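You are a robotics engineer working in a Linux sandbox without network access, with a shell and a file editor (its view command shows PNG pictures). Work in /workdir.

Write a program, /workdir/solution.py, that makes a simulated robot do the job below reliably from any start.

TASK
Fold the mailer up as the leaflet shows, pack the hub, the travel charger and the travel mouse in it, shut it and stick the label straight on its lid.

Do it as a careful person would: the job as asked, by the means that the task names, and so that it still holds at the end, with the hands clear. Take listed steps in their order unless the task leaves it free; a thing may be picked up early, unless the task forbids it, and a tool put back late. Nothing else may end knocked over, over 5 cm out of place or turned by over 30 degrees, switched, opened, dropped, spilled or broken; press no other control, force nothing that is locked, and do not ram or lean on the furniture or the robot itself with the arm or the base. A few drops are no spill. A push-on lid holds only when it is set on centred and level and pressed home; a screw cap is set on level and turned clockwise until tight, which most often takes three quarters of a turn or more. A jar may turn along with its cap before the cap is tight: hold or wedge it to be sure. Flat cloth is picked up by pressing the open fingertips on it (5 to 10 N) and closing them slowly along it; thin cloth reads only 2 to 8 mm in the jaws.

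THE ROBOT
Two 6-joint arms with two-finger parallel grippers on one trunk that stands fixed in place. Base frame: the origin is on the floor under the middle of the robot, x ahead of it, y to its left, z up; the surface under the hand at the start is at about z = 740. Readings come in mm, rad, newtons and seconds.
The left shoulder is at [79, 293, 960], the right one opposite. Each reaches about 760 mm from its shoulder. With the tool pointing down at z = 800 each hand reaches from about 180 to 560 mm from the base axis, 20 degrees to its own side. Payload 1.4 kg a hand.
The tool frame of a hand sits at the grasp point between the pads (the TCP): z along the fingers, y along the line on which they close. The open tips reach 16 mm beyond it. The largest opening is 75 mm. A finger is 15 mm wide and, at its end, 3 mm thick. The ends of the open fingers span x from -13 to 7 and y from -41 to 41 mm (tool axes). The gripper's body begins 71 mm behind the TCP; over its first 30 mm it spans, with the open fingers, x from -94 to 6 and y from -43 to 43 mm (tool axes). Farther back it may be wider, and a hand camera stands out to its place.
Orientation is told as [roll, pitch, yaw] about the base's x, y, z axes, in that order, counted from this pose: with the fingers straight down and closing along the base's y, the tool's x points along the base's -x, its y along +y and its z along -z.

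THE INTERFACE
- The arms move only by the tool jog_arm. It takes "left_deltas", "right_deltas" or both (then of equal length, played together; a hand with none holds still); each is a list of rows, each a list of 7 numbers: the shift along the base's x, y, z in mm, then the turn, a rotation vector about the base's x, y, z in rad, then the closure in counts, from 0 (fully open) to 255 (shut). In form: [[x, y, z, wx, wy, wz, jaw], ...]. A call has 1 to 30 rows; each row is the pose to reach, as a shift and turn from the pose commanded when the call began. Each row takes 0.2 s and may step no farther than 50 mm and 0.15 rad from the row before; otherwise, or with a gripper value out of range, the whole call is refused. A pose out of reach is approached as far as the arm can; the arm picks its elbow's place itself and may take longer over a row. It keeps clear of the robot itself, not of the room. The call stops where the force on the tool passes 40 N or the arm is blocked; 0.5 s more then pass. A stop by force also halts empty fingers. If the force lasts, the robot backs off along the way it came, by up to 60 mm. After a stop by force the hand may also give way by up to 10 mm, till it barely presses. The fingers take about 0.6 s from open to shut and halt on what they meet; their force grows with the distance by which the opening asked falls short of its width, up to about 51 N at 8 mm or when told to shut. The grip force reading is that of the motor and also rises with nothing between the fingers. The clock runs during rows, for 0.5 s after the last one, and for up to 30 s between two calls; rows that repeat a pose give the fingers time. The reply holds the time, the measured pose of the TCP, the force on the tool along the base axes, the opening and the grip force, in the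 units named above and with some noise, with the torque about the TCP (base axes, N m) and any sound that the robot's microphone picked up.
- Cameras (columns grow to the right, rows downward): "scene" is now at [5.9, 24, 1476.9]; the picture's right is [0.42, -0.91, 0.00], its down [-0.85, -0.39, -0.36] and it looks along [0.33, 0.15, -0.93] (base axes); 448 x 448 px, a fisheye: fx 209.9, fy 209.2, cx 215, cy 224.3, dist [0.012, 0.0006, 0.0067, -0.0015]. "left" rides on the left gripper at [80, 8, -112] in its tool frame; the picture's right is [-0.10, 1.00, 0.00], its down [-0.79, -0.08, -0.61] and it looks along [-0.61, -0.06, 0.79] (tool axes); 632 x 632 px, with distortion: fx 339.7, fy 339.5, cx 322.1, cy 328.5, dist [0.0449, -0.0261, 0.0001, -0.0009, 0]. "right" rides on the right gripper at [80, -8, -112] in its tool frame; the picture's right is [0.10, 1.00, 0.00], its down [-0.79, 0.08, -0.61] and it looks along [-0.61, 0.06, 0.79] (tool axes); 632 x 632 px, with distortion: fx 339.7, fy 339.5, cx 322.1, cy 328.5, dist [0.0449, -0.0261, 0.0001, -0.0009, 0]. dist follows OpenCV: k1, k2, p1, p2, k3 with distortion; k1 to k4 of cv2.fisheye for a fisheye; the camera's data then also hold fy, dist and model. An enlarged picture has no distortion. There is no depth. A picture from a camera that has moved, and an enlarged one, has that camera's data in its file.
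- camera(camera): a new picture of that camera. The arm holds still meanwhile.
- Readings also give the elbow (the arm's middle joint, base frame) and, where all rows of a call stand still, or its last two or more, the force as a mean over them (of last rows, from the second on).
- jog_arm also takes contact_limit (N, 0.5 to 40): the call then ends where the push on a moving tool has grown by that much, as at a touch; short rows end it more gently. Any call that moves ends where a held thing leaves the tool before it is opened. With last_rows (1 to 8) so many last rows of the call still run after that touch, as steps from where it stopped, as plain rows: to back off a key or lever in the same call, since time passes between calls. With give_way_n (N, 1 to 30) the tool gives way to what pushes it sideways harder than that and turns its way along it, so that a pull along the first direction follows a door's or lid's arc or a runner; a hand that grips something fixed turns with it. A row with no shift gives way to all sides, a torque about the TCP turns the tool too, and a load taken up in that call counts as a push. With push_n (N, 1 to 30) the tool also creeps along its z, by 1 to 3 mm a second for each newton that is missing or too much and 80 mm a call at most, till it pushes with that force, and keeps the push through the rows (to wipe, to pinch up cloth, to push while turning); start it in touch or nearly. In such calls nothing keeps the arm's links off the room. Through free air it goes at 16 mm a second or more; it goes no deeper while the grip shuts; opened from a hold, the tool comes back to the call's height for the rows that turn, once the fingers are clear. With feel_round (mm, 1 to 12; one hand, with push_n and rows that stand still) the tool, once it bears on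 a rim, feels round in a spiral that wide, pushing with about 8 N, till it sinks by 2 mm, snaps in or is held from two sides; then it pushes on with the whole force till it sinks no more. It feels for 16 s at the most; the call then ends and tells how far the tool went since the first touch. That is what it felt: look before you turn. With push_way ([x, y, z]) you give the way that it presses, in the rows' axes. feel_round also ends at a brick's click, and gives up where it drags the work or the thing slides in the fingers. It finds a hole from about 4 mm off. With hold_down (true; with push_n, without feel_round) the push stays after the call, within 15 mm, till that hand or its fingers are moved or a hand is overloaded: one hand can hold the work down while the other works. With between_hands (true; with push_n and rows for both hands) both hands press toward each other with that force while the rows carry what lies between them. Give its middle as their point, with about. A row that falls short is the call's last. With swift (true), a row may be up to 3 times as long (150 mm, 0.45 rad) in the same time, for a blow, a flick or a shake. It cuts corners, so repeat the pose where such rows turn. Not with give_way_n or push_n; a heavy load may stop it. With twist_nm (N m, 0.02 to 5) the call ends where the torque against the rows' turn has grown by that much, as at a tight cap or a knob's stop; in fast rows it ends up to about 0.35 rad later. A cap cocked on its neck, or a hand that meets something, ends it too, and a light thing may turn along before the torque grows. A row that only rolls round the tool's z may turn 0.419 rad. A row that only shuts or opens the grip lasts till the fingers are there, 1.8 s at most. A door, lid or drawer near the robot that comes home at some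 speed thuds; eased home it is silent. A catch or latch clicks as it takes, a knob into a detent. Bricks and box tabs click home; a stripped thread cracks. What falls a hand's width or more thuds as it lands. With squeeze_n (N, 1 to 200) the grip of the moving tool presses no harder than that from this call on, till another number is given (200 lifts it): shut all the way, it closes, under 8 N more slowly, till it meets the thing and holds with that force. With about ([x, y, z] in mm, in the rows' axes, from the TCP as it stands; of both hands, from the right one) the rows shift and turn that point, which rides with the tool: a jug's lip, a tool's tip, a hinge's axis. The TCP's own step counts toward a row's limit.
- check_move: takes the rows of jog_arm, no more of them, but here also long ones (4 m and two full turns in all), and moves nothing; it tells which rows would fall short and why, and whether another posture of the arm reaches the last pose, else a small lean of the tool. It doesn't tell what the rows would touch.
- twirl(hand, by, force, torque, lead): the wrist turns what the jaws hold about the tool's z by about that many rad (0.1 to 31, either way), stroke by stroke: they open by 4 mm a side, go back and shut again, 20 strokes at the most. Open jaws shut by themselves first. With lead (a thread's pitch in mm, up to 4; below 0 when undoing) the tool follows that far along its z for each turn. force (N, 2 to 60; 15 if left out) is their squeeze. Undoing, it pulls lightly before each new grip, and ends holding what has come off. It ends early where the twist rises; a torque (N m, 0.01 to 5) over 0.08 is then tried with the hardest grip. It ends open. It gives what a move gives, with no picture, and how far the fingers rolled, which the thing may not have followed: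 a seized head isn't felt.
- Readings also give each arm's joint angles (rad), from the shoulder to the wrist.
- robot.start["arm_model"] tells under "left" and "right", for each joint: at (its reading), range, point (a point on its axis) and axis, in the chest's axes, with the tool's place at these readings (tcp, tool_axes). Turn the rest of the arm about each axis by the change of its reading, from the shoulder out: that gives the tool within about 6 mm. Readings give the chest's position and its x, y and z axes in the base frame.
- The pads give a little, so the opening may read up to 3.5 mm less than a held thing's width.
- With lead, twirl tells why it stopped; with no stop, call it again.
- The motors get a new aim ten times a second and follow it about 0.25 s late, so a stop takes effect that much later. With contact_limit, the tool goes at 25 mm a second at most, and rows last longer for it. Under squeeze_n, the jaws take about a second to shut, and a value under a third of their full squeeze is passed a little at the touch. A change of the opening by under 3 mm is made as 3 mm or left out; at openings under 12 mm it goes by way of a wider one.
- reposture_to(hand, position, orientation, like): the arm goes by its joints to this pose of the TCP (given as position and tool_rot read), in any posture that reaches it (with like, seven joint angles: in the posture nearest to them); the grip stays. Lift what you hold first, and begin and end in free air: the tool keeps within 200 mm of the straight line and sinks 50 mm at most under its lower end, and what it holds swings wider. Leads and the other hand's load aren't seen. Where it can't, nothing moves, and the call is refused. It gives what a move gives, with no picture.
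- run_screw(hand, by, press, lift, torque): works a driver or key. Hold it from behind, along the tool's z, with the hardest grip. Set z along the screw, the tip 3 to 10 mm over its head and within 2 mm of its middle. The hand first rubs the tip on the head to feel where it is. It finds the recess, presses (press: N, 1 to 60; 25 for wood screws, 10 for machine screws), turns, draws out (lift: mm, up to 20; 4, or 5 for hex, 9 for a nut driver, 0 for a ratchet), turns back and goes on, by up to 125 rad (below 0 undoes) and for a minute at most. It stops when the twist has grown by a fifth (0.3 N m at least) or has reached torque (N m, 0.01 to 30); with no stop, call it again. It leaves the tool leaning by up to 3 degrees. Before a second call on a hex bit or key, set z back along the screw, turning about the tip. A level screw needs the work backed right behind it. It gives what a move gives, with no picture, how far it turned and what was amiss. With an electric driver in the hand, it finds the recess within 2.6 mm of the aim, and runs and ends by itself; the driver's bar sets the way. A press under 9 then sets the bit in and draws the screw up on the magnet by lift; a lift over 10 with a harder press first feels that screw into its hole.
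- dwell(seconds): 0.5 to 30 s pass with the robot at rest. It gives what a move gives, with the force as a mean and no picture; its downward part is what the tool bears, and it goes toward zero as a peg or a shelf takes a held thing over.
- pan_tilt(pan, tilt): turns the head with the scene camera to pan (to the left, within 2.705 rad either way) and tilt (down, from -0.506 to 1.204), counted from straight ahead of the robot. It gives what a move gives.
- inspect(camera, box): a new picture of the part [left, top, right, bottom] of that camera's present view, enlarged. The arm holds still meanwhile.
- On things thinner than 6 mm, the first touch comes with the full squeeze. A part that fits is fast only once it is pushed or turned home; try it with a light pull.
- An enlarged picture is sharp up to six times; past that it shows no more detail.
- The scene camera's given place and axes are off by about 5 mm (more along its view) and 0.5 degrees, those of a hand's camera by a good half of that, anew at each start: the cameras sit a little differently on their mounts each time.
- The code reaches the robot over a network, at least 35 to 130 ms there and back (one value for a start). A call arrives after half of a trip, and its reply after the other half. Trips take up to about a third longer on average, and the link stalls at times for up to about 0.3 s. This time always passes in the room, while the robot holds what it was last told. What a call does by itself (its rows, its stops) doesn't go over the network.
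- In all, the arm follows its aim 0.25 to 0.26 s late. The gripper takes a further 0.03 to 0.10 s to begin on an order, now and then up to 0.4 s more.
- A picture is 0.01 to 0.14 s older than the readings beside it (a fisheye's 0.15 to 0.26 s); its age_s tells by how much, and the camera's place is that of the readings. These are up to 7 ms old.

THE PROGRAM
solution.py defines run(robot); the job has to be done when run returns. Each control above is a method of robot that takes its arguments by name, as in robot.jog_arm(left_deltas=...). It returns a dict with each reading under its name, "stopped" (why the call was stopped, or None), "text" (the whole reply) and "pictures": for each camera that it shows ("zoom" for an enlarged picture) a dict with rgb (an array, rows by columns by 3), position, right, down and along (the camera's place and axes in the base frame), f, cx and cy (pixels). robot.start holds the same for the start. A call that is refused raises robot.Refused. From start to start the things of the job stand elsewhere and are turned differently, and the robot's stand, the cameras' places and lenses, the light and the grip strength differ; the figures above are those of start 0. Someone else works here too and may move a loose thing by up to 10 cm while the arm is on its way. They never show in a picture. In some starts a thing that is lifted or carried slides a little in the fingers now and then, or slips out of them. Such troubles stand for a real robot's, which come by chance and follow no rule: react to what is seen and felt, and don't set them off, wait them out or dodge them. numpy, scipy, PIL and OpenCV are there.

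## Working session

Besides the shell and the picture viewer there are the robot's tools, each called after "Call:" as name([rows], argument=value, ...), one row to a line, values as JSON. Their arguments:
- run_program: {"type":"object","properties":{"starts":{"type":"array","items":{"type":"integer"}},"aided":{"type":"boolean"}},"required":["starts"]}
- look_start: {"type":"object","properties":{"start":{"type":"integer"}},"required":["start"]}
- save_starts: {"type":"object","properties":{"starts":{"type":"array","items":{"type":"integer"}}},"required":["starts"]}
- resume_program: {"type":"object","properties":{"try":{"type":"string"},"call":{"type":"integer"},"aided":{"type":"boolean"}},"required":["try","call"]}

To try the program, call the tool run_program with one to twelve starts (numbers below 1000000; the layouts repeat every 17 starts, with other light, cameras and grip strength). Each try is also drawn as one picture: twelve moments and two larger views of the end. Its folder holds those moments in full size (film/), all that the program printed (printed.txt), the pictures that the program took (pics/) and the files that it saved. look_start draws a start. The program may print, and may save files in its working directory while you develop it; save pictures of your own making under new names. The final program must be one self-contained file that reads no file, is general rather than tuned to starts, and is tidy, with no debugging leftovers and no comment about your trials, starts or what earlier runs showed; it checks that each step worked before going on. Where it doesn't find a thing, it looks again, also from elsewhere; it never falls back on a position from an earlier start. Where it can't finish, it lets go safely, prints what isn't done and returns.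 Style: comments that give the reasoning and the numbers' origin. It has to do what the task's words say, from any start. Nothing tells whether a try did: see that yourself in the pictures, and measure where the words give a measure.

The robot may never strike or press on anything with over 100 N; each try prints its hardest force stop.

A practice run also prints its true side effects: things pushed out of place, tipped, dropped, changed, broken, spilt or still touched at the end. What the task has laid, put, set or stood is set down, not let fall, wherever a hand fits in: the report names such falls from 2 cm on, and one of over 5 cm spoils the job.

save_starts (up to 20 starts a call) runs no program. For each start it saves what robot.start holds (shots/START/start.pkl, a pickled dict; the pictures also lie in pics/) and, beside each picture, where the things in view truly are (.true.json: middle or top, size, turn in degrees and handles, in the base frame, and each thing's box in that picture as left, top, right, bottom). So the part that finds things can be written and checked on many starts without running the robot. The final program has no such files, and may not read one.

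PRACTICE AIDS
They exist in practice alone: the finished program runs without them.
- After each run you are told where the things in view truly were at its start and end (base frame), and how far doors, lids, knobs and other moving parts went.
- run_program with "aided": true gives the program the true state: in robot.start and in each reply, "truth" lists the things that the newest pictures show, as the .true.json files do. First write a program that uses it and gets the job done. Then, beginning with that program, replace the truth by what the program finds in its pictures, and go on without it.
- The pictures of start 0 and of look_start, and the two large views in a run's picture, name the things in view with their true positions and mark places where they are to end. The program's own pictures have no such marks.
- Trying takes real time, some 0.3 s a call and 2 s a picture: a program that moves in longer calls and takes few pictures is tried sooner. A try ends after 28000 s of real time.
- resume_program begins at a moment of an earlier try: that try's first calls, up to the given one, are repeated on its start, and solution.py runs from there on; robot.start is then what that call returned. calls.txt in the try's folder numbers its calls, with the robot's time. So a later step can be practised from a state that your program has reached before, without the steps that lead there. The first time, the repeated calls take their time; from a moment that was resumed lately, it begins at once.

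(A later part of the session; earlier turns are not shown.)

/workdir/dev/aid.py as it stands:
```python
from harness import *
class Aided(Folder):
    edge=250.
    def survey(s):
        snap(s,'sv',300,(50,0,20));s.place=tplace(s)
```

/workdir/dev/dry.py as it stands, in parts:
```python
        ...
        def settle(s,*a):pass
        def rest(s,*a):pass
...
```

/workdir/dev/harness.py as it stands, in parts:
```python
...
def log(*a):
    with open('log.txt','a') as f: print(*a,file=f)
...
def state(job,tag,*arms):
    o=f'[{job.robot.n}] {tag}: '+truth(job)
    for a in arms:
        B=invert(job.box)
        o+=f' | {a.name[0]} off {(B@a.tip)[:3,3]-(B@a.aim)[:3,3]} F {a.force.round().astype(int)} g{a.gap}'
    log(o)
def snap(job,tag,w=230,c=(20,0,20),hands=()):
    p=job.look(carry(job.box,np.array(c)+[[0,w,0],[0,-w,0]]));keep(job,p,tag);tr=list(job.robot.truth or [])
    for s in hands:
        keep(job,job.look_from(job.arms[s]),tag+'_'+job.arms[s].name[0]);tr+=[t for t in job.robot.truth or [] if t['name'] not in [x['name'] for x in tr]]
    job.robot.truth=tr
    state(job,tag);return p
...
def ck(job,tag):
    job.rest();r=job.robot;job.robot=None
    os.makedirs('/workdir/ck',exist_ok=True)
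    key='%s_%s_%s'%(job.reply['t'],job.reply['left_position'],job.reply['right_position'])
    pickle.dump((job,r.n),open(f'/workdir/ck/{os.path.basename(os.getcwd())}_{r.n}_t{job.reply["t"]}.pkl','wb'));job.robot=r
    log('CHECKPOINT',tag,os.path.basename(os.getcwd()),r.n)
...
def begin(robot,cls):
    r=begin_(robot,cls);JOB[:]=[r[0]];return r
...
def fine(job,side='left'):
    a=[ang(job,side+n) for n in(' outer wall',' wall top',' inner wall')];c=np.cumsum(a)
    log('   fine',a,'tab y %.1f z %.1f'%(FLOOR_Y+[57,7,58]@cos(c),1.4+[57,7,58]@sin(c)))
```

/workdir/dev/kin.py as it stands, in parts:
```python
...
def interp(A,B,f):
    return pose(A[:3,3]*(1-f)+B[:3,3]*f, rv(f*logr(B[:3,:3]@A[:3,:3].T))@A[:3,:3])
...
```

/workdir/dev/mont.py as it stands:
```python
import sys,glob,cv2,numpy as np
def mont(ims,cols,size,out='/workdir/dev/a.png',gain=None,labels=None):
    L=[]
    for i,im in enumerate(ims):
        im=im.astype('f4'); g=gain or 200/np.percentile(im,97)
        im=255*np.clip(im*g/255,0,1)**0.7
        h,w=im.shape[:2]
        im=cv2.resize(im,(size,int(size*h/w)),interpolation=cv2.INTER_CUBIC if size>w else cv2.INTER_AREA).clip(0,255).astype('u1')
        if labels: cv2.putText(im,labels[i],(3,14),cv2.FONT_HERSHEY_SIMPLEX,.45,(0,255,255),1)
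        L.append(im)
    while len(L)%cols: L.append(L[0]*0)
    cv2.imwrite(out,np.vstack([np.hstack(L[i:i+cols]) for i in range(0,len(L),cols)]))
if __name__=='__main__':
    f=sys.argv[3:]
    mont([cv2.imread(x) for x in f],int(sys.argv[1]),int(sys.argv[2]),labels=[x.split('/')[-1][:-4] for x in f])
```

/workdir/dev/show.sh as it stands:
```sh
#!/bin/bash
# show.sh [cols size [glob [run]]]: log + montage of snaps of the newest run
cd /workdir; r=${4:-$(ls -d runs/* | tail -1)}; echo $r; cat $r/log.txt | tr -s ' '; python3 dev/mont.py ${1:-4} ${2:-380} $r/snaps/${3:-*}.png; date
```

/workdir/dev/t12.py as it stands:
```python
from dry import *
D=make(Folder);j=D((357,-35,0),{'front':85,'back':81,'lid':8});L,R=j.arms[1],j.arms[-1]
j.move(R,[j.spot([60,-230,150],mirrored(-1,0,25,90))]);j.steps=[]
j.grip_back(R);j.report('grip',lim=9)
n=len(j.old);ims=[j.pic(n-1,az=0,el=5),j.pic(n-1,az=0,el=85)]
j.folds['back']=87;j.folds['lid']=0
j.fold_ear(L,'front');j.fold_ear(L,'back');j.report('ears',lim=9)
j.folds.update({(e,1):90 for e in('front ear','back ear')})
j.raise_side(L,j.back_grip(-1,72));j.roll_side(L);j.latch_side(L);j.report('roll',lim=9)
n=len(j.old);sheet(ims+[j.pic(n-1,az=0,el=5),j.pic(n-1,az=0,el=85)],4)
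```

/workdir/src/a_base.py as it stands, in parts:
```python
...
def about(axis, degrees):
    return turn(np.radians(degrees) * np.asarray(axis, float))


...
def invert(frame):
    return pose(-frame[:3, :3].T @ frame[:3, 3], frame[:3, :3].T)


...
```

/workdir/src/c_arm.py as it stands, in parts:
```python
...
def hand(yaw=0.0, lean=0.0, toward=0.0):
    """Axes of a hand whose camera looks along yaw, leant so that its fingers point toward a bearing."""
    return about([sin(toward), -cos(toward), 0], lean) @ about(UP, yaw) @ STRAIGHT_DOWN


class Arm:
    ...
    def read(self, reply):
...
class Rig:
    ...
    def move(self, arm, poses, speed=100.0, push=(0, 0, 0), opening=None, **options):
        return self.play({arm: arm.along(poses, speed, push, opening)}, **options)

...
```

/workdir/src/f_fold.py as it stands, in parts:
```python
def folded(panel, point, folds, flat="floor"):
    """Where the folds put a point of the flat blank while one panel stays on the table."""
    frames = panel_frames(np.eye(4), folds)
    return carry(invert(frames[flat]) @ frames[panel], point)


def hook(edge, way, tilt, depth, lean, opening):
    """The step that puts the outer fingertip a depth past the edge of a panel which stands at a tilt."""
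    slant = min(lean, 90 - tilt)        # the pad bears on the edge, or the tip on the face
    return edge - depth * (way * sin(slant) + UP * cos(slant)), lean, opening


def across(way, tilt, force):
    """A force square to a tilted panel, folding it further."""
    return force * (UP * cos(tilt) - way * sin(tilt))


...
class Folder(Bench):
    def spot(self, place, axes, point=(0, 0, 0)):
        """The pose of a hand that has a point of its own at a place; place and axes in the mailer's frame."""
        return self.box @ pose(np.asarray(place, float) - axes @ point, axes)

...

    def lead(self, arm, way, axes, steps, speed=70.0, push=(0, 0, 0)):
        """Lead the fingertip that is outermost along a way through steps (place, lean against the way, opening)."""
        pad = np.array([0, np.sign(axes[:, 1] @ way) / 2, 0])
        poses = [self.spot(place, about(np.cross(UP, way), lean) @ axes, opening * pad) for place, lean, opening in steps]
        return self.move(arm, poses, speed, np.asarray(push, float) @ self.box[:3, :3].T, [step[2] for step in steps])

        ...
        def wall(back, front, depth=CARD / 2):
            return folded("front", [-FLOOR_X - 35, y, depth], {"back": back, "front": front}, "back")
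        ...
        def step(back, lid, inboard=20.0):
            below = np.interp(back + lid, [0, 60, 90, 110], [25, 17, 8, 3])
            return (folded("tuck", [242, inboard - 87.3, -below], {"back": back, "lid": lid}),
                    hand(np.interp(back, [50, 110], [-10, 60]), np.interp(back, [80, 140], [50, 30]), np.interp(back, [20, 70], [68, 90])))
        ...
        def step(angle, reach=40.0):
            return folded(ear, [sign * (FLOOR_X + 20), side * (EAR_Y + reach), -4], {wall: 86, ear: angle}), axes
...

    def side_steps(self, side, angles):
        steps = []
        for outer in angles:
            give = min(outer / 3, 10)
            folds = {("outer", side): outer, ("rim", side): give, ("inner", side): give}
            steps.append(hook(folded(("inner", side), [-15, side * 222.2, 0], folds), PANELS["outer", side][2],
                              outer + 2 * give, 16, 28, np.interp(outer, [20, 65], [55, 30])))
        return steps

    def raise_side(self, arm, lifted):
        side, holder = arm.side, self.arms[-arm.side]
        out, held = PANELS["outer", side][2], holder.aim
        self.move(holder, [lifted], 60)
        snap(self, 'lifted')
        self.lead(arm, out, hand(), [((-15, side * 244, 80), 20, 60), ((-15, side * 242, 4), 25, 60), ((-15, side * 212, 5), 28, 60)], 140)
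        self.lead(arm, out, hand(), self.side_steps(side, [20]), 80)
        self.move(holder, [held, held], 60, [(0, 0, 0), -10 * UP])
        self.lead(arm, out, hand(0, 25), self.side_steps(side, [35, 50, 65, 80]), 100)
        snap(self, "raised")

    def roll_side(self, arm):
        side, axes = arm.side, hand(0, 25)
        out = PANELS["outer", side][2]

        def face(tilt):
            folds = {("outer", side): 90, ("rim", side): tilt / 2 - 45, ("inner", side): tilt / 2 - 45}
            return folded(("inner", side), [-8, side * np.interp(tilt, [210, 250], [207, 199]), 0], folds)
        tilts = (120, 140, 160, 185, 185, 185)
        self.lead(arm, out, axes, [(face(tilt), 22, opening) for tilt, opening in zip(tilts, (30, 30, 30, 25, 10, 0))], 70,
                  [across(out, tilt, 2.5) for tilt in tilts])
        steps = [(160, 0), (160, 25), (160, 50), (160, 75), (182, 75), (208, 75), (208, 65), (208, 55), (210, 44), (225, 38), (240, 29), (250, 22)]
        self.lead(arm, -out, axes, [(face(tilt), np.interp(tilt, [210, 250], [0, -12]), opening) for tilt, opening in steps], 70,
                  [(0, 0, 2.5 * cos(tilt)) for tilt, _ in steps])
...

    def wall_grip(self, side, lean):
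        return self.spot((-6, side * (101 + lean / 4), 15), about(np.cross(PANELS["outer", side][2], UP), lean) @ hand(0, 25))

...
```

View /workdir/dev/a.png

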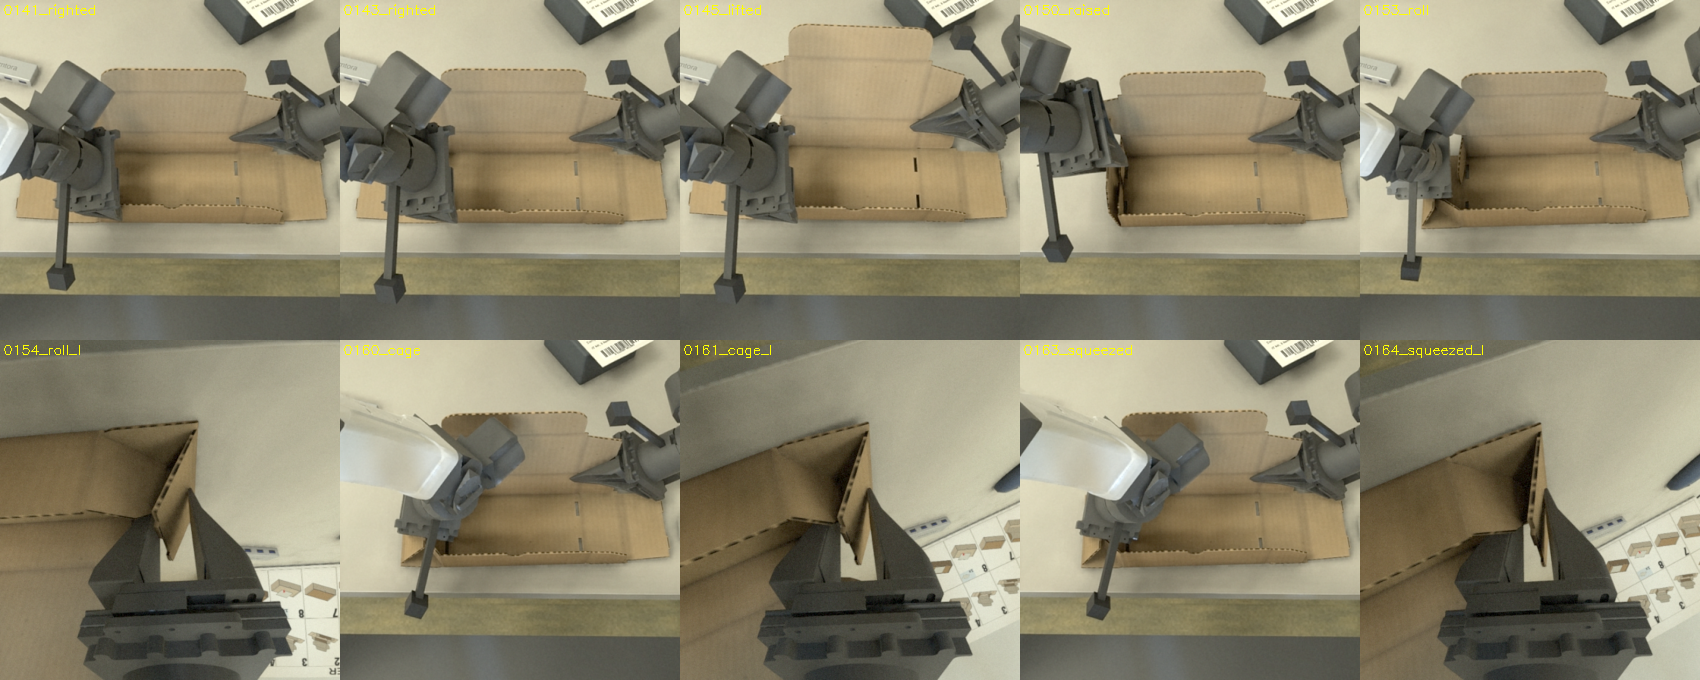

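```bash
cd /workdir
python3 - <<'E'
s=open('src/f_fold.py').read()
a=s.index("    def side_steps(");b=s.index("    def wall_grip(")
s=s[:a]+'''    def side_steps(self, side, angles):
        steps, out = [], PANELS["outer", side][2]
        for outer in angles:
            give = min(outer / 3, 10)
            folds = {("outer", side): outer, ("rim", side): give, ("inner", side): give}
            steps.append((hook(folded(("inner", side), [-12, side * 222.2, 0], folds), out, outer + 2 * give, 18, 30, 0)[0] + 2 * out, -44, 0))
        return steps

    def raise_side(self, arm, lifted):
        side, holder = arm.side, self.arms[-arm.side]
        out, held, axes = PANELS["outer", side][2], holder.aim, hand(0, 20)
        self.lead(arm, -out, axes, [((-12, side * 246, 100), -44, 0), ((-12, side * 246, 20), -44, 0)], 170)
        self.move(holder, [lifted], 60)
        snap(self, 'lifted')
        self.lead(arm, -out, axes, [((-12, side * 240, 5), -44, 0), ((-12, side * 212, 6), -44, 0)] + self.side_steps(side, [20]), 80)
        self.move(holder, [held, held], 60, [(0, 0, 0), -10 * UP])
        self.lead(arm, -out, axes, self.side_steps(side, [35, 50, 65, 80]), 100)
        snap(self, "raised")

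    def roll_side(self, arm):
        side, axes = arm.side, hand(0, 25)
        out = PANELS["outer", side][2]

        def face(tilt):
            folds = {("outer", side): 90, ("rim", side): tilt / 2 - 45, ("inner", side): tilt / 2 - 45}
            return folded(("inner", side), [-8, side * np.interp(tilt, [210, 250], [205, 199]), -1], folds)
        steps = [(120, 44, 40), (140, 43, 60), (160, 40, 60), (185, 30, 56), (210, 16, 47), (230, 6, 37), (250, -4, 26)]
        for tilt, lean, opening in steps:
            self.lead(arm, -out, axes, [(face(tilt), -lean, opening)], 70, [across(out, tilt, 2.5) * [1, tilt < 180, 1]])
            snap(self, "roll", hands=[side]);state(self, "", arm)

'''+s[b:]
open('src/f_fold.py','w').write(s)
E
cd dev; python3 t12.py; cd ..
```

```text
grip (23 steps): Rj4=15@3 R/back=-19@19 R/lid=-3@22 R/RBear=-16@20 R/Rwing=-11@22
ears (56 steps): LPLATE=29@11 L/front=-1@23 L/LFear=-18@14 L/LBear=-17@39 L/Lwing=1@49 R/back=-19@0 R/lid=-3@0 R/RBear=-16@0 R/Rwing=-10@0 Lj3=10@9 Lj6=12@23
roll (67 steps): LPLATE=33@54 L/table=1@16 L/LFear=-15@61 L/LBear=-1@61 R/back=-19@11 R/lid=-3@26 R/RBear=-17@11 R/Rwing=-12@14
```

Call:
resume_program(try="052_start1", call=138, aided=true)

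```text
start 1: the program ran to its end; ended at 292 s after 41 calls; force stops 0; side effects: kit box back is still touched; kit box right back ear is still touched; kit box left side is still touched; kit box left inner is still touched; picture: runs/054_start1/film.png
truly, at the start (base frame, mm): mailer middle [419.0, 37.0, 741.0], turned -91.0 degrees; hub middle [558.0, 265.0, 748.0], turned -106.0 degrees; mailer inside top [423.0, 37.0, 743.0], turned -91.0 degrees; travel charger middle [346.0, -248.0, 751.0], turned -26.0 degrees; travel mouse middle [473.0, 427.0, 752.0], turned -119.0 degrees; label middle [657.0, -173.0, 815.0], turned -52.0 degrees; mailer right front ear middle [333.0, -86.0, 741.0], turned to -0.0 degrees (shut 90.0, open 0.0); mailer right wall top middle [416.0, -127.0, 741.0], turned to 0.0 degrees (shut 90.0, open 0.0); mailer right outer wall middle [417.0, -95.0, 741.0], turned to -0.0 degrees (shut 90.0, open 0.0); mailer right inner wall middle [416.0, -158.0, 741.0], turned to 0.0 degrees (shut 90.0, open 0.0); mailer left front ear middle [337.0, 163.0, 741.0], turned to -0.0 degrees (shut 90.0, open 0.0); mailer front wall middle [334.0, 39.0, 741.0], turned to 0.0 degrees (shut 90.0, open 0.0); mailer left outer wall middle [421.0, 169.0, 741.0], turned to -0.0 degrees (shut 90.0, open 0.0); mailer left wall top middle [421.0, 201.0, 741.0], turned to 0.0 degrees (shut 90.0, open 0.0); mailer left inner wall middle [421.0, 232.0, 741.0], turned to 0.0 degrees (shut 90.0, open 0.0); mailer right back ear middle [500.0, -89.0, 741.0], turned to 0.0 degrees (shut 90.0, open 0.0)
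truly, at the end (base frame, mm): mailer middle [348.0, -8.0, 741.0], turned -89.0 degrees; hub middle [558.0, 265.0, 748.0], turned -106.0 degrees; mailer inside top [352.0, -8.0, 743.0], turned -89.0 degrees; travel charger middle [346.0, -286.0, 751.0], turned -2.0 degrees; travel mouse middle [473.0, 427.0, 752.0], turned -119.0 degrees; label middle [657.0, -165.0, 815.0], turned -57.0 degrees; mailer left inner wall middle [346.0, 78.0, 772.0], turned to 64.9 degrees (shut 90.0, open 0.0); mailer left outer wall middle [346.0, 95.0, 770.0], turned to 90.6 degrees (shut 90.0, open 0.0); mailer left wall top middle [346.0, 91.0, 798.0], turned to 94.4 degrees (shut 90.0, open 0.0); mailer left front ear middle [312.0, 89.0, 770.0], turned to 93.1 degrees (shut 90.0, open 0.0); mailer right back ear middle [409.0, -132.0, 769.0], turned to 0.2 degrees (shut 90.0, open 0.0); mailer right lid wing middle [409.0, -120.0, 854.0], turned to -1.5 degrees (shut 90.0, open 0.0); mailer right outer wall middle [351.0, -140.0, 742.0], turned to 0.5 degrees (shut 90.0, open 0.0); mailer back wall middle [407.0, -7.0, 770.0], turned to 86.3 degrees (shut 90.0, open 0.0); mailer right wall top middle [352.0, -172.0, 742.0], turned to 0.8 degrees (shut 90.0, open 0.0); mailer front wall middle [290.0, -10.0, 770.0], turned to 86.1 degrees (shut 90.0, open 0.0)
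truly, parts that move: mailer right front ear turns from 90 (shut) to 0 (open) degrees: -0 at the start, -1.1 to -0 on the way, -1.1 at the end; mailer right wall top turns from 90 (shut) to 0 (open) degrees: 0 at the start, 0 to 0.8 on the way, 0.8 at the end; mailer right outer wall turns from 90 (shut) to 0 (open) degrees: -0 at the start, -0 to 0.5 on the way, 0.5 at the end; mailer right inner wall turns from 90 (shut) to 0 (open) degrees: 0 at the start, 0 to 0.9 on the way, 0.9 at the end; mailer left front ear turns from 90 (shut) to 0 (open) degrees: -0 at the start, -0 to 93.2 on the way, 93.1 at the end; mailer front wall turns from 90 (shut) to 0 (open) degrees: 0 at the start, 0 to 92.4 on the way, 86.1 at the end; mailer left outer wall turns from 90 (shut) to 0 (open) degrees: -0 at the start, -0 to 90.6 on the way, 90.6 at the end; mailer left wall top turns from 90 (shut) to 0 (open) degrees: 0 at the start, 0 to 98.4 on the way, 94.4 at the end
```

```bash
cd /workdir && dev/show.sh 5 340 '*_l' | grep -v 'roll:\|cage:\|squeezed:'
```

```text
runs/054_start1
RESUMED /workdir/ck/052_start1_138_t257.0.pkl 257.0
[141] righted: box 352,-8,741 h0 B=87 F=92 LBe=83 LFe=84 RFe=-1 Rw=-2 lid=7
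[141] : box 352,-8,741 h0 B=87 F=92 LBe=83 LFe=84 RFe=-1 Rw=-2 lid=7 | l off [-5.5 -1. 1.2] F [-4 4 14] g0.0
[143] righted: box 352,-8,742 h0 B=87 F=85 LBe=83 LFe=84 RFe=-1 Rw=-2 lid=7
[146] lifted: box 348,-7,763 h1 TILT 4 B=71 F~84 RFe=-1 Rw=-2 lid=7
[150] raised: box 348,-8,742 h1 B=86 F~84 LBe=88 LFe=88 Li=6 Lo=80 Lt=7 Rw=-2
[153] : box 348,-8,742 h1 B=86 F~84 LBe=90 LFe=90 Li=13 Lo=90 Lt=15 Rw=-2 | l off [-1.4 -0.3 0.7] F [-1 2 2] g39.5
[156] : box 348,-8,741 h1 B=86 F~84 LBe=90 LFe=90 Li=14 Lo=90 Lt=31 Rw=-2 | l off [-0.8 -2.5 2.9] F [-2 2 3] g60.1
[159] : box 348,-8,741 h1 B=86 F~84 LBe=90 LFe=90 Li=14 Lo=90 Lt=49 Rw=-2 | l off [-0.7 -1.6 2.3] F [-2 1 3] g60.1
[162] : box 348,-8,741 h1 B=86 F~84 LBe=90 LFe=90 Li=12 Lo=90 Lt=74 Rw=-2 | l off [-0.4 -1.9 1. ] F [-2 0 2] g57.2
[165] : box 348,-8,741 h1 B=86 F=85 LBe=89 LFe=89 Li=18 Lo=89 Lt=95 Rw=-2 | l off [-0.2 -2.1 0.4] F [-1 0 3] g46.3
[168] : box 348,-8,741 h1 B=86 F=86 LBe=90 LFe=91 Li=31 Lo=90 Lt=98 Rw=-2 | l off [ 0.2 -3.9 0.6] F [-2 1 2] g35.9
[171] : box 348,-8,741 h1 B=86 F~86 LBe=90 LFe=91 Li=52 Lo=90 Lt=98 Rw=-2 | l off [ 1.1 -3.7 0.8] F [-3 2 4] g26.0
CHECKPOINT cage 054_start1 172
[175] : box 348,-8,741 h1 B=86 F~86 LBe=93 LFe=93 Li=63 Lo=91 Lt=96 Rw=-2 | l off [-0.2 -8.4 2.9] F [-5 7 16] g26.8
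 fine [90.6, 95.8, 63.0] tab y 75.2 z 3.3
[178] : box 348,-8,741 h1 B=86 F~86 LBe=93 LFe=93 Li=64 Lo=91 Lt=95 Rw=-2 | l off [ 0.9 -8.7 4.7] F [-6 0 27] g30.4
 fine [90.6, 94.9, 64.3] tab y 75.6 z 3.3
CHECKPOINT sq 054_start1 179
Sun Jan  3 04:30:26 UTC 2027
```

View /workdir/dev/a.png

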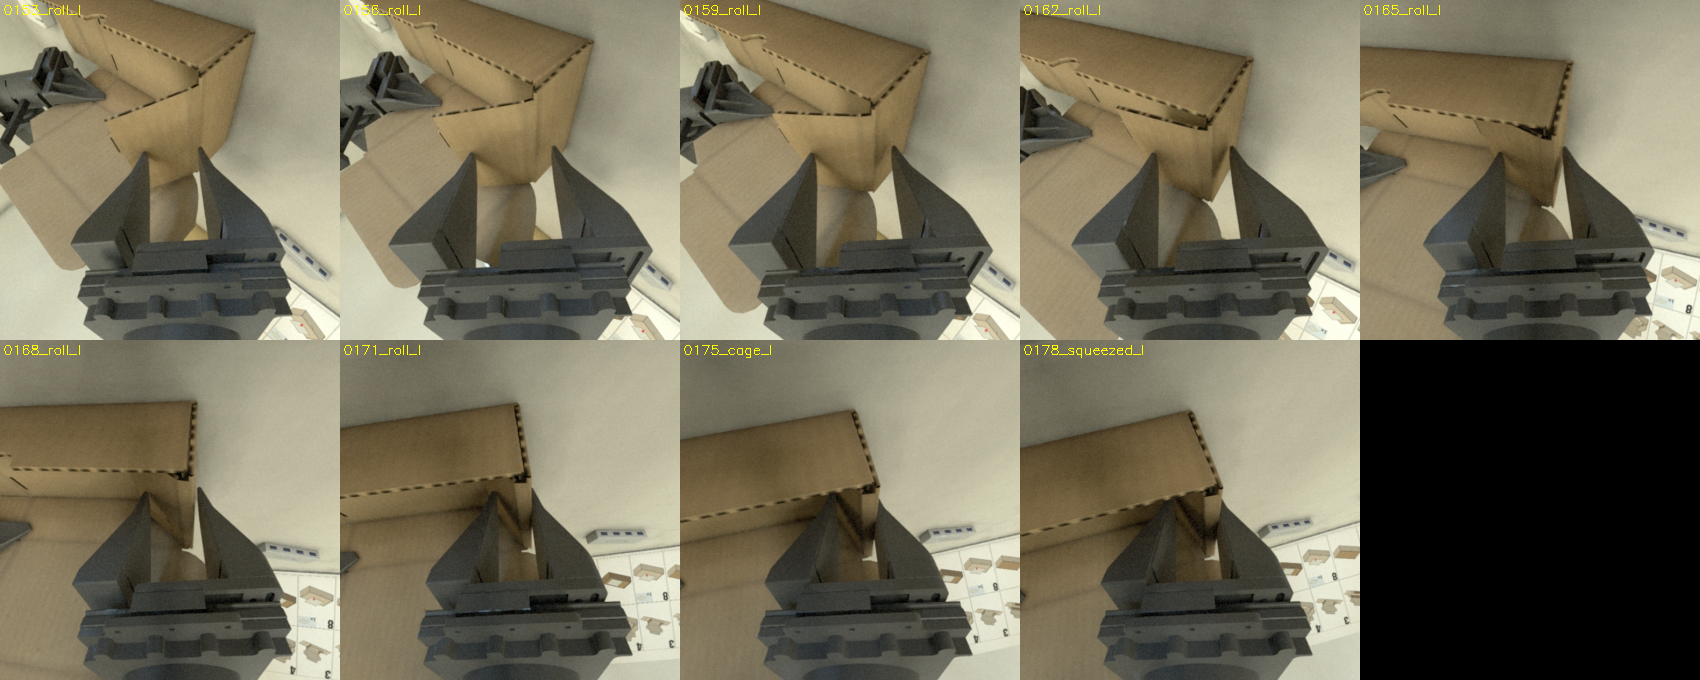

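```bash
cd /workdir && cat > solution.py <<'E'
import sys;sys.path.insert(0,'/workdir/dev')
from aid import *
@safe
def run(robot):
    j,fresh=begin(robot,Aided);L,R=j.arms[LEFT],j.arms[RIGHT]
    out=PANELS['outer',1][2];ax=hand(0,25)
    log((invert(j.box)@L.tip)[:3,3])
    def s(t): snap(j,t,hands=[1]);state(j,'',L);fine(j)
    j.lead(L,-out,ax,[((-8,86,30),5,20),((-8,93,31),6,12)],30);s('a')
    j.lead(L,-out,ax,[((-8,101,31),6,0)]*5,30,squeeze_n=25);s('b')
    j.lead(L,-out,ax,[((-8,94,30),6,14)]*3,30,squeeze_n=200);s('c')
    j.lead(L,-out,ax,[((-8,91,30),6,20)]*3,30);s('d')
    j.lead(L,-out,ax,[((-8,86,30),4,30)]*3,30);s('e')
    ck(j,'sq')
E
```

```text
(no output)
```

Call:
resume_program(try="054_start1", call=172, aided=true)

```text
start 1: the program ran to its end; ended at 289 s after 6 calls; force stops 0; side effects: kit box back is still touched; kit box right dust is still touched; kit box right back ear is still touched; kit box left side is still touched; kit box left inner is still touched; picture: runs/055_start1/film.png
truly, at the start (base frame, mm): mailer middle [419.0, 37.0, 741.0], turned -91.0 degrees; hub middle [558.0, 265.0, 748.0], turned -106.0 degrees; mailer inside top [423.0, 37.0, 743.0], turned -91.0 degrees; travel charger middle [346.0, -248.0, 751.0], turned -26.0 degrees; travel mouse middle [473.0, 427.0, 752.0], turned -119.0 degrees; label middle [657.0, -173.0, 815.0], turned -52.0 degrees; mailer right front ear middle [333.0, -86.0, 741.0], turned to -0.0 degrees (shut 90.0, open 0.0); mailer right wall top middle [416.0, -127.0, 741.0], turned to 0.0 degrees (shut 90.0, open 0.0); mailer right outer wall middle [417.0, -95.0, 741.0], turned to -0.0 degrees (shut 90.0, open 0.0); mailer right inner wall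 middle [416.0, -158.0, 741.0], turned to 0.0 degrees (shut 90.0, open 0.0); mailer left front ear middle [337.0, 163.0, 741.0], turned to -0.0 degrees (shut 90.0, open 0.0); mailer front wall middle [334.0, 39.0, 741.0], turned to 0.0 degrees (shut 90.0, open 0.0); mailer left outer wall middle [421.0, 169.0, 741.0], turned to -0.0 degrees (shut 90.0, open 0.0); mailer left wall top middle [421.0, 201.0, 741.0], turned to 0.0 degrees (shut 90.0, open 0.0); mailer left inner wall middle [421.0, 232.0, 741.0], turned to 0.0 degrees (shut 90.0, open 0.0); mailer right back ear middle [500.0, -89.0, 741.0], turned to 0.0 degrees (shut 90.0, open 0.0)
truly, at the end (base frame, mm): mailer middle [348.0, -9.0, 742.0], turned -89.0 degrees; hub middle [558.0, 265.0, 748.0], turned -106.0 degrees; mailer inside top [352.0, -9.0, 743.0], turned -89.0 degrees; travel charger middle [346.0, -286.0, 751.0], turned -2.0 degrees; label middle [657.0, -165.0, 815.0], turned -57.0 degrees; mailer left wall top middle [346.0, 90.0, 799.0], turned to 89.9 degrees (shut 90.0, open 0.0); mailer left inner wall middle [346.0, 78.0, 772.0], turned to 71.0 degrees (shut 90.0, open 0.0); mailer left outer wall middle [346.0, 94.0, 770.0], turned to 90.6 degrees (shut 90.0, open 0.0); mailer left front ear middle [312.0, 89.0, 771.0], turned to 93.5 degrees (shut 90.0, open 0.0); mailer right back ear middle [409.0, -132.0, 769.0], turned to 0.3 degrees (shut 90.0, open 0.0); mailer right lid wing middle [409.0, -120.0, 854.0], turned to -2.4 degrees (shut 90.0, open 0.0); mailer right outer wall middle [351.0, -141.0, 742.0], turned to 0.5 degrees (shut 90.0, open 0.0); mailer left lid wing middle [403.0, 105.0, 855.0], turned to 0.2 degrees (shut 90.0, open 0.0); mailer back wall middle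 [407.0, -7.0, 770.0], turned to 86.2 degrees (shut 90.0, open 0.0); mailer right wall top middle [352.0, -173.0, 742.0], turned to 0.8 degrees (shut 90.0, open 0.0); mailer front wall middle [290.0, -10.0, 770.0], turned to 86.2 degrees (shut 90.0, open 0.0)
truly, parts that move: mailer right front ear turns from 90 (shut) to 0 (open) degrees: -0 at the start, -1.1 to -0 on the way, -1.1 at the end; mailer right wall top turns from 90 (shut) to 0 (open) degrees: 0 at the start, 0 to 0.8 on the way, 0.8 at the end; mailer right outer wall turns from 90 (shut) to 0 (open) degrees: -0 at the start, -0 to 0.5 on the way, 0.5 at the end; mailer right inner wall turns from 90 (shut) to 0 (open) degrees: 0 at the start, 0 to 0.9 on the way, 0.9 at the end; mailer left front ear turns from 90 (shut) to 0 (open) degrees: -0 at the start, -0 to 93.5 on the way, 93.5 at the end; mailer front wall turns from 90 (shut) to 0 (open) degrees: 0 at the start, 0 to 92.4 on the way, 86.2 at the end; mailer left outer wall turns from 90 (shut) to 0 (open) degrees: -0 at the start, -0 to 90.6 on the way, 90.6 at the end; mailer left wall top turns from 90 (shut) to 0 (open) degrees: 0 at the start, 0 to 98.4 on the way, 89.9 at the end
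```

```bash
cd /workdir && dev/show.sh 5 340 '*_l' | grep -v '\] [a-e]:'
```

```text
runs/055_start1
RESUMED /workdir/ck/054_start1_172_t287.1.pkl 287.1
[-6.8 92.4 32.2]
[175] : box 348,-9,742 h1 B=86 F~86 LBe=94 LFe=94 Li=71 Lo=91 Lt=90 Rw=-2 | l off [ 0.2 -5.2 0.9] F [0 4 7] g18.7
 fine [90.6, 90.2, 70.7] tab y 77.2 z 3.3
EXC TypeError("Folder.lead() got an unexpected keyword argument 'squeeze_n'") [('sol', 10)]
[178] exc: box 348,-9,742 h1 B=86 F=86 LBe=94 LFe=94 Li=71 Lo=91 Lt=90 Rw=-2
[178] exc: box 348,-9,742 h1 B=86 F=86 LBe=94 LFe=94 Li=71 Lo=91 Lt=90 Rw=-2 | l off [ 0.2 -5.2 0.9] F [0 4 7] g18.7 | r off [-2.9 -3.4 -4. ] F [-1 -1 7] g2.3
[array([-7.8, 93.8, 32.5]), array([ 59.7, -88.5, 38.3])]
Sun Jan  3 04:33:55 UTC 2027
```

View /workdir/dev/a.png

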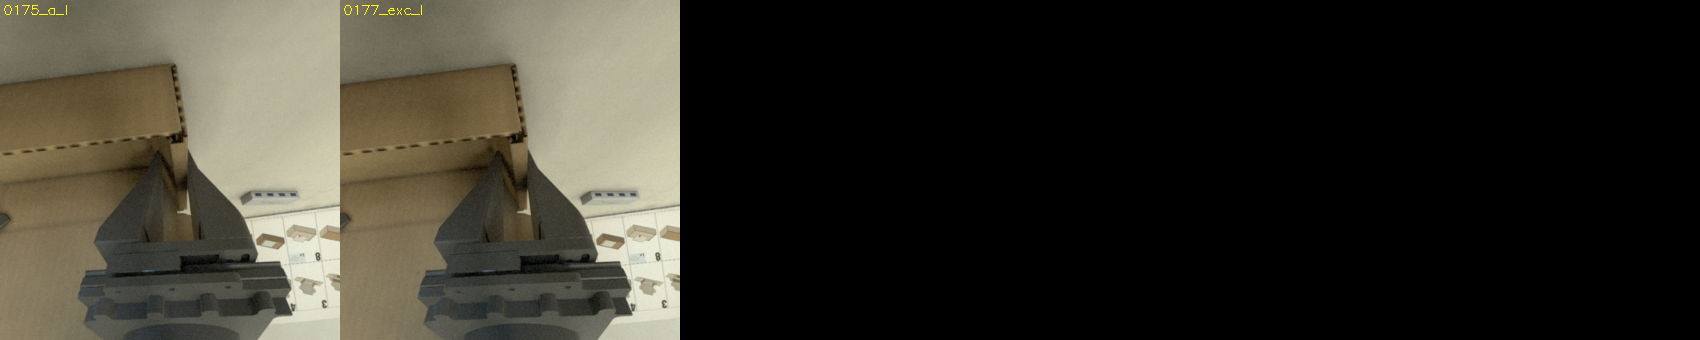

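```bash
cd /workdir && python3 - <<'E'
s=open('src/f_fold.py').read()
s=s.replace("def lead(self, arm, way, axes, steps, speed=70.0, push=(0, 0, 0)):","def lead(self, arm, way, axes, steps, speed=70.0, push=(0, 0, 0), **options):")
s=s.replace("[step[2] for step in steps])","[step[2] for step in steps], **options)")
open('src/f_fold.py','w').write(s)
E
cat > solution.py <<'E'
import sys;sys.path.insert(0,'/workdir/dev')
from aid import *
@safe
def run(robot):
    j,fresh=begin(robot,Aided);L,R=j.arms[LEFT],j.arms[RIGHT]
    out=PANELS['outer',1][2];ax=hand(0,25)
    def s(t): snap(j,t,hands=[1]);state(j,'',L);fine(j)
    def P(lean,z):
        g=10*cos(lean)+(58-z)*sin(lean);a=about(np.cross(out,UP),lean)@ax
        return j.spot((-8,92,z),a,(0,-g/2,0))
    j.lead(L,-out,ax,[((-8,80,30),20,31)],40);s('a')
    j.move(L,[P(20,32)]*6,30,opening=0,squeeze_n=16);s('b')
    j.move(L,[P(27,28)],30,push=-3*UP);s('c')
    j.move(L,[P(34,26)],30,push=-6*UP);s('d')
    j.lead(L,-out,ax,[((-8,82,29),30,42)]*3,30,squeeze_n=200);s('e')
    ck(j,'sq')
E
```

```text
(no output)
```

Call:
resume_program(try="054_start1", call=172, aided=true)

```text
start 1: the program ran to its end; ended at 301 s after 19 calls; force stops 0; side effects: kit box back is still touched; kit box right dust is still touched; kit box right back ear is still touched; kit box left inner is still touched; picture: runs/056_start1/film.png
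truly, at the start (base frame, mm): mailer middle [419.0, 37.0, 741.0], turned -91.0 degrees; hub middle [558.0, 265.0, 748.0], turned -106.0 degrees; mailer inside top [423.0, 37.0, 743.0], turned -91.0 degrees; travel charger middle [346.0, -248.0, 751.0], turned -26.0 degrees; travel mouse middle [473.0, 427.0, 752.0], turned -119.0 degrees; label middle [657.0, -173.0, 815.0], turned -52.0 degrees; mailer right front ear middle [333.0, -86.0, 741.0], turned to -0.0 degrees (shut 90.0, open 0.0); mailer right wall top middle [416.0, -127.0, 741.0], turned to 0.0 degrees (shut 90.0, open 0.0); mailer right outer wall middle [417.0, -95.0, 741.0], turned to -0.0 degrees (shut 90.0, open 0.0); mailer right inner wall middle [416.0, -158.0, 741.0], turned to 0.0 degrees (shut 90.0, open 0.0); mailer left front ear middle [337.0, 163.0, 741.0], turned to -0.0 degrees (shut 90.0, open 0.0); mailer front wall middle [334.0, 39.0, 741.0], turned to 0.0 degrees (shut 90.0, open 0.0); mailer left outer wall middle [421.0, 169.0, 741.0], turned to -0.0 degrees (shut 90.0, open 0.0); mailer left wall top middle [421.0, 201.0, 741.0], turned to 0.0 degrees (shut 90.0, open 0.0); mailer left inner wall middle [421.0, 232.0, 741.0], turned to 0.0 degrees (shut 90.0, open 0.0); mailer right back ear middle [500.0, -89.0, 741.0], turned to 0.0 degrees (shut 90.0, open 0.0)
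truly, at the end (base frame, mm): mailer middle [348.0, -8.0, 742.0], turned -89.0 degrees; hub middle [558.0, 265.0, 748.0], turned -106.0 degrees; mailer inside top [352.0, -8.0, 743.0], turned -89.0 degrees; travel charger middle [346.0, -286.0, 751.0], turned -2.0 degrees; travel mouse middle [473.0, 427.0, 752.0], turned -119.0 degrees; label middle [657.0, -165.0, 815.0], turned -57.0 degrees; mailer left wall top middle [346.0, 93.0, 800.0], turned to 74.1 degrees (shut 90.0, open 0.0); mailer left inner wall middle [346.0, 79.0, 775.0], turned to 83.6 degrees (shut 90.0, open 0.0); mailer left outer wall middle [346.0, 96.0, 770.0], turned to 88.1 degrees (shut 90.0, open 0.0); mailer left front ear middle [312.0, 91.0, 770.0], turned to 89.2 degrees (shut 90.0, open 0.0); mailer right back ear middle [409.0, -132.0, 769.0], turned to 0.3 degrees (shut 90.0, open 0.0); mailer right lid wing middle [409.0, -120.0, 854.0], turned to -1.5 degrees (shut 90.0, open 0.0); mailer right outer wall middle [351.0, -140.0, 742.0], turned to 0.5 degrees (shut 90.0, open 0.0); mailer left lid wing middle [404.0, 106.0, 854.0], turned to 0.2 degrees (shut 90.0, open 0.0); mailer back wall middle [407.0, -7.0, 770.0], turned to 86.0 degrees (shut 90.0, open 0.0); mailer right wall top middle [352.0, -172.0, 742.0], turned to 0.8 degrees (shut 90.0, open 0.0)
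truly, parts that move: mailer right front ear turns from 90 (shut) to 0 (open) degrees: -0 at the start, -0 to -0 on the way, -0 at the end; mailer right wall top turns from 90 (shut) to 0 (open) degrees: 0 at the start, 0 to 0.8 on the way, 0.8 at the end; mailer right outer wall turns from 90 (shut) to 0 (open) degrees: -0 at the start, -0 to 0.5 on the way, 0.5 at the end; mailer right inner wall turns from 90 (shut) to 0 (open) degrees: 0 at the start, 0 to 0 on the way, 0 at the end; mailer left front ear turns from 90 (shut) to 0 (open) degrees: -0 at the start, -0 to 93.2 on the way, 89.2 at the end; mailer front wall turns from 90 (shut) to 0 (open) degrees: 0 at the start, 0 to 86.2 on the way, 86.1 at the end; mailer left outer wall turns from 90 (shut) to 0 (open) degrees: -0 at the start, -0 to 90.6 on the way, 88.1 at the end; mailer left wall top turns from 90 (shut) to 0 (open) degrees: 0 at the start, 0 to 98.4 on the way, 74.1 at the end
```

```bash
cd /workdir && dev/show.sh 5 340 '*_l' | grep -v '\] [a-e]:'
```

```text
runs/056_start1
RESUMED /workdir/ck/054_start1_172_t287.1.pkl 287.1
[175] : box 347,-9,742 h2 B=86 F=86 LFe=90 Li=60 Lo=90 Lt=98 Rw=-2 | l off [-0.6 -0.4 -1. ] F [0 3 0] g29.9
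 fine [90.2, 98.0, 60.4] tab y 74.9 z 3.4
[178] : box 348,-9,741 h2 B=86 F~86 LFe=90 Li=63 Lo=90 Lt=96 Rw=-2 | l off [ 0.6 -5. -1.5] F [ 1 -2 1] g28.6
 fine [90.4, 95.6, 63.4] tab y 75.4 z 3.4
[181] : box 348,-9,741 h1 B=86 F~86 LFe=93 Li=64 Lo=91 Lt=95 Rw=-2 | l off [-0.5 -6. 1. ] F [-3 1 15] g30.4
 fine [90.6, 94.8, 64.4] tab y 75.6 z 3.3
[184] : box 348,-9,741 h1 B=86 F=86 LFe=93 Li=66 Lo=91 Lt=94 Rw=-2 | l off [ 0.4 -5.5 2.3] F [-2 -2 20] g32.5
 fine [90.6, 94.0, 65.5] tab y 75.9 z 3.3
 # 185 stopped in row 2 (left hand): the held thing left the tool; the commanded pose is now the measured one
[190] : box 348,-8,741 h1 B=86 F~86 LFe=89 Li=84 Lo=88 Lt=74 Rw=-2 | l off [-0.4 -2.2 -2. ] F [ 1 -3 -1] g42.1
 fine [88.1, 74.1, 83.6] tab y 74.6 z 7.6
CHECKPOINT sq 056_start1 191
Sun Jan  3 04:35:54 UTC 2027
```

View /workdir/dev/a.png

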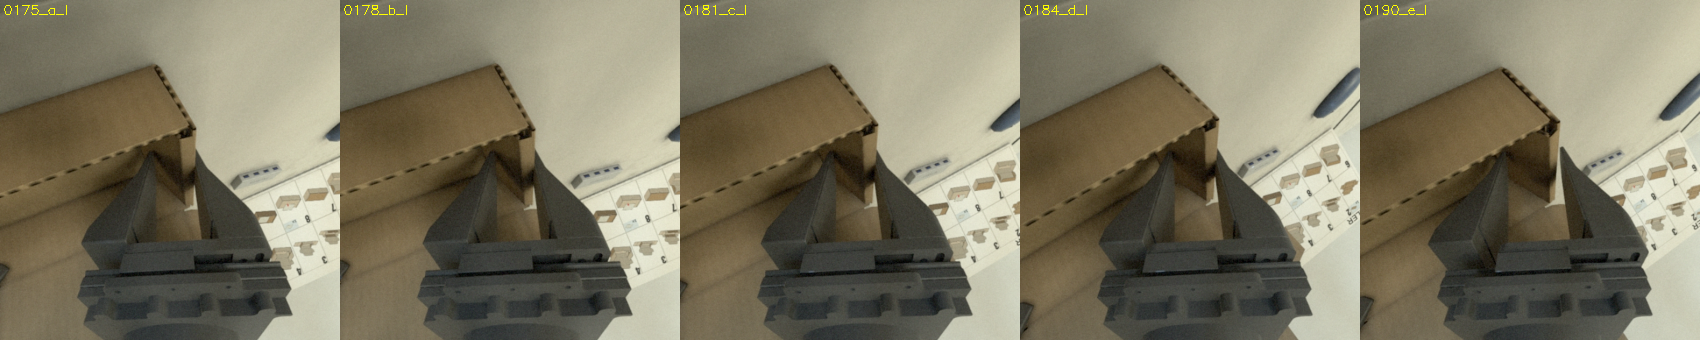

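```bash
cd /workdir && cat > solution.py <<'E'
import sys;sys.path.insert(0,'/workdir/dev')
from aid import *
@safe
def run(robot):
    j,fresh=begin(robot,Aided);L,R=j.arms[LEFT],j.arms[RIGHT]
    out=PANELS['outer',1][2];ax=hand(0,25)
    def s(t): snap(j,t,hands=[1]);state(j,'',L);fine(j)
    def S(y,z,lean,tight): return (-8,y,z),lean,(104.6-y)*cos(lean)+(58-z)*sin(lean)-tight
    j.lead(L,-out,ax,[S(80,33,15,0)],50);s('a')
    j.lead(L,-out,ax,[S(87,35,15,1)],20);s('b')
    j.lead(L,-out,ax,[S(95,35,15,2)]*2,20);s('c')
    j.lead(L,-out,ax,[S(95,30,27,2)]*2,30,-3*UP);s('d')
    j.lead(L,-out,ax,[S(95,27,33,2)]*2,30,-8*UP);s('d')
    j.lead(L,-out,ax,[S(82,29,30,-6)]*3,30);s('e')
    ck(j,'sq')
E
```

```text
(no output)
```

Call:
resume_program(try="054_start1", call=172, aided=true)

```text
start 1: the program ran to its end; ended at 302 s after 22 calls; force stops 0; side effects: kit box back is still touched; kit box right dust is still touched; kit box right back ear is still touched; picture: runs/057_start1/film.png
truly, at the start (base frame, mm): mailer middle [419.0, 37.0, 741.0], turned -91.0 degrees; hub middle [558.0, 265.0, 748.0], turned -106.0 degrees; mailer inside top [423.0, 37.0, 743.0], turned -91.0 degrees; travel charger middle [346.0, -248.0, 751.0], turned -26.0 degrees; travel mouse middle [473.0, 427.0, 752.0], turned -119.0 degrees; label middle [657.0, -173.0, 815.0], turned -52.0 degrees; mailer right front ear middle [333.0, -86.0, 741.0], turned to -0.0 degrees (shut 90.0, open 0.0); mailer right wall top middle [416.0, -127.0, 741.0], turned to 0.0 degrees (shut 90.0, open 0.0); mailer right outer wall middle [417.0, -95.0, 741.0], turned to -0.0 degrees (shut 90.0, open 0.0); mailer right inner wall middle [416.0, -158.0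, 741.0], turned to 0.0 degrees (shut 90.0, open 0.0); mailer left front ear middle [337.0, 163.0, 741.0], turned to -0.0 degrees (shut 90.0, open 0.0); mailer front wall middle [334.0, 39.0, 741.0], turned to 0.0 degrees (shut 90.0, open 0.0); mailer left outer wall middle [421.0, 169.0, 741.0], turned to -0.0 degrees (shut 90.0, open 0.0); mailer left wall top middle [421.0, 201.0, 741.0], turned to 0.0 degrees (shut 90.0, open 0.0); mailer left inner wall middle [421.0, 232.0, 741.0], turned to 0.0 degrees (shut 90.0, open 0.0); mailer right back ear middle [500.0, -89.0, 741.0], turned to 0.0 degrees (shut 90.0, open 0.0)
truly, at the end (base frame, mm): mailer middle [348.0, -9.0, 742.0], turned -89.0 degrees; hub middle [558.0, 265.0, 748.0], turned -106.0 degrees; mailer inside top [352.0, -9.0, 743.0], turned -89.0 degrees; travel charger middle [346.0, -286.0, 751.0], turned -2.0 degrees; travel mouse middle [473.0, 427.0, 752.0], turned -119.0 degrees; label middle [657.0, -165.0, 815.0], turned -57.0 degrees; mailer left wall top middle [346.0, 91.0, 799.0], turned to 79.3 degrees (shut 90.0, open 0.0); mailer left inner wall middle [346.0, 87.0, 772.0], turned to 99.9 degrees (shut 90.0, open 0.0); mailer left outer wall middle [346.0, 94.0, 770.0], turned to 89.6 degrees (shut 90.0, open 0.0); mailer left front ear middle [312.0, 90.0, 770.0], turned to 89.5 degrees (shut 90.0, open 0.0); mailer right back ear middle [409.0, -133.0, 769.0], turned to 0.3 degrees (shut 90.0, open 0.0); mailer right lid wing middle [409.0, -121.0, 854.0], turned to -2.3 degrees (shut 90.0, open 0.0); mailer right outer wall middle [351.0, -141.0, 742.0], turned to 0.5 degrees (shut 90.0, open 0.0); mailer left lid wing middle [403.0, 105.0, 854.0], turned to 0.2 degrees (shut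 90.0, open 0.0); mailer back wall middle [407.0, -8.0, 770.0], turned to 86.2 degrees (shut 90.0, open 0.0); mailer right wall top middle [352.0, -173.0, 742.0], turned to 0.8 degrees (shut 90.0, open 0.0)
truly, parts that move: mailer right front ear turns from 90 (shut) to 0 (open) degrees: -0 at the start, -0 to -0 on the way, -0 at the end; mailer right wall top turns from 90 (shut) to 0 (open) degrees: 0 at the start, 0 to 0.8 on the way, 0.8 at the end; mailer right outer wall turns from 90 (shut) to 0 (open) degrees: -0 at the start, -0 to 0.5 on the way, 0.5 at the end; mailer right inner wall turns from 90 (shut) to 0 (open) degrees: 0 at the start, 0 to 0 on the way, 0 at the end; mailer left front ear turns from 90 (shut) to 0 (open) degrees: -0 at the start, -0 to 93.1 on the way, 89.5 at the end; mailer front wall turns from 90 (shut) to 0 (open) degrees: 0 at the start, 0 to 86.2 on the way, 86.2 at the end; mailer left outer wall turns from 90 (shut) to 0 (open) degrees: -0 at the start, -0 to 90.6 on the way, 89.6 at the end; mailer left wall top turns from 90 (shut) to 0 (open) degrees: 0 at the start, 0 to 98.4 on the way, 79.3 at the end
```

```bash
cd /workdir && dev/show.sh 6 280 '*_l' | grep -v '\] [a-e]:'
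```

```text
runs/057_start1
RESUMED /workdir/ck/054_start1_172_t287.1.pkl 287.1
[175] : box 348,-9,742 h2 B=87 F=86 LFe=90 Li=56 Lo=90 Lt=98 Rw=-2 | l off [-0.2 -1.7 -1. ] F [ 0 2 -1] g29.4
 fine [90.1, 98.2, 55.6] tab y 70.7 z 5.3
[178] : box 348,-9,742 h2 B=86 F~86 LFe=93 Li=74 Lo=90 Lt=88 Rw=-2 | l off [-0.4 -3. -1.7] F [-2 1 1] g22.9
 fine [90.5, 87.7, 74.2] tab y 78.2 z 3.3
 # 179 stopped in row 2 (left hand): the held thing left the tool; the commanded pose is now the measured one
[184] : box 348,-9,742 h1 B=86 F~86 LFe=90 Li=112 Lo=90 Lt=68 Rw=-2 | l off [-0.7 -3. -0.1] F [-1 6 4] g12.7
 fine [90.5, 68.4, 111.5] tab y 96.6 z 2.9
[187] : box 348,-9,742 h1 B=86 F~86 LFe=90 Li=102 Lo=90 Lt=78 Rw=-2 | l off [-3.5 -1.8 -2.7] F [0 3 3] g21.1
 fine [90.4, 77.9, 102.4] tab y 96.7 z 1.8
[190] : box 348,-9,741 h1 B=86 F~86 LFe=90 Li=101 Lo=90 Lt=79 Rw=-2 | l off [-5. -2.1 -5.1] F [1 5 7] g25.2
 fine [90.5, 79.1, 101.3] tab y 96.7 z 1.7
[193] : box 348,-9,742 h1 B=86 F~86 LFe=90 Li=100 Lo=90 Lt=79 Rw=-2 | l off [-2.1 0.2 -1.1] F [ 1 -2 -1] g40.0
 fine [89.6, 79.3, 99.9] tab y 95.5 z 1.8
CHECKPOINT sq 057_start1 194
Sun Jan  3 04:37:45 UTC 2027
```

```bash
cd /workdir && cat > solution.py <<'E'
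import sys;sys.path.insert(0,'/workdir/dev')
from aid import *
@safe
def run(robot):
    j,fresh=begin(robot,Aided);L,R=j.arms[LEFT],j.arms[RIGHT]
    out=PANELS['outer',1][2];ax=hand(0,25)
    def s(t): snap(j,t,hands=[1]);state(j,'',L);fine(j)
    j.lead(L,-out,ax,[((-8,78,45),0,45),((-8,82,58),-45,48)],100);j.settle(L);s('a')
    for f in (4,10,18,26):
        j.lead(L,-out,ax,[((-8,85,51),-45,48)],30,-f*UP);s('b')
    j.lead(L,-out,ax,[((-8,82,60),-45,48)],60);j.rest(3);s('e')
    ck(j,'sq')
E
```

```text
(no output)
```

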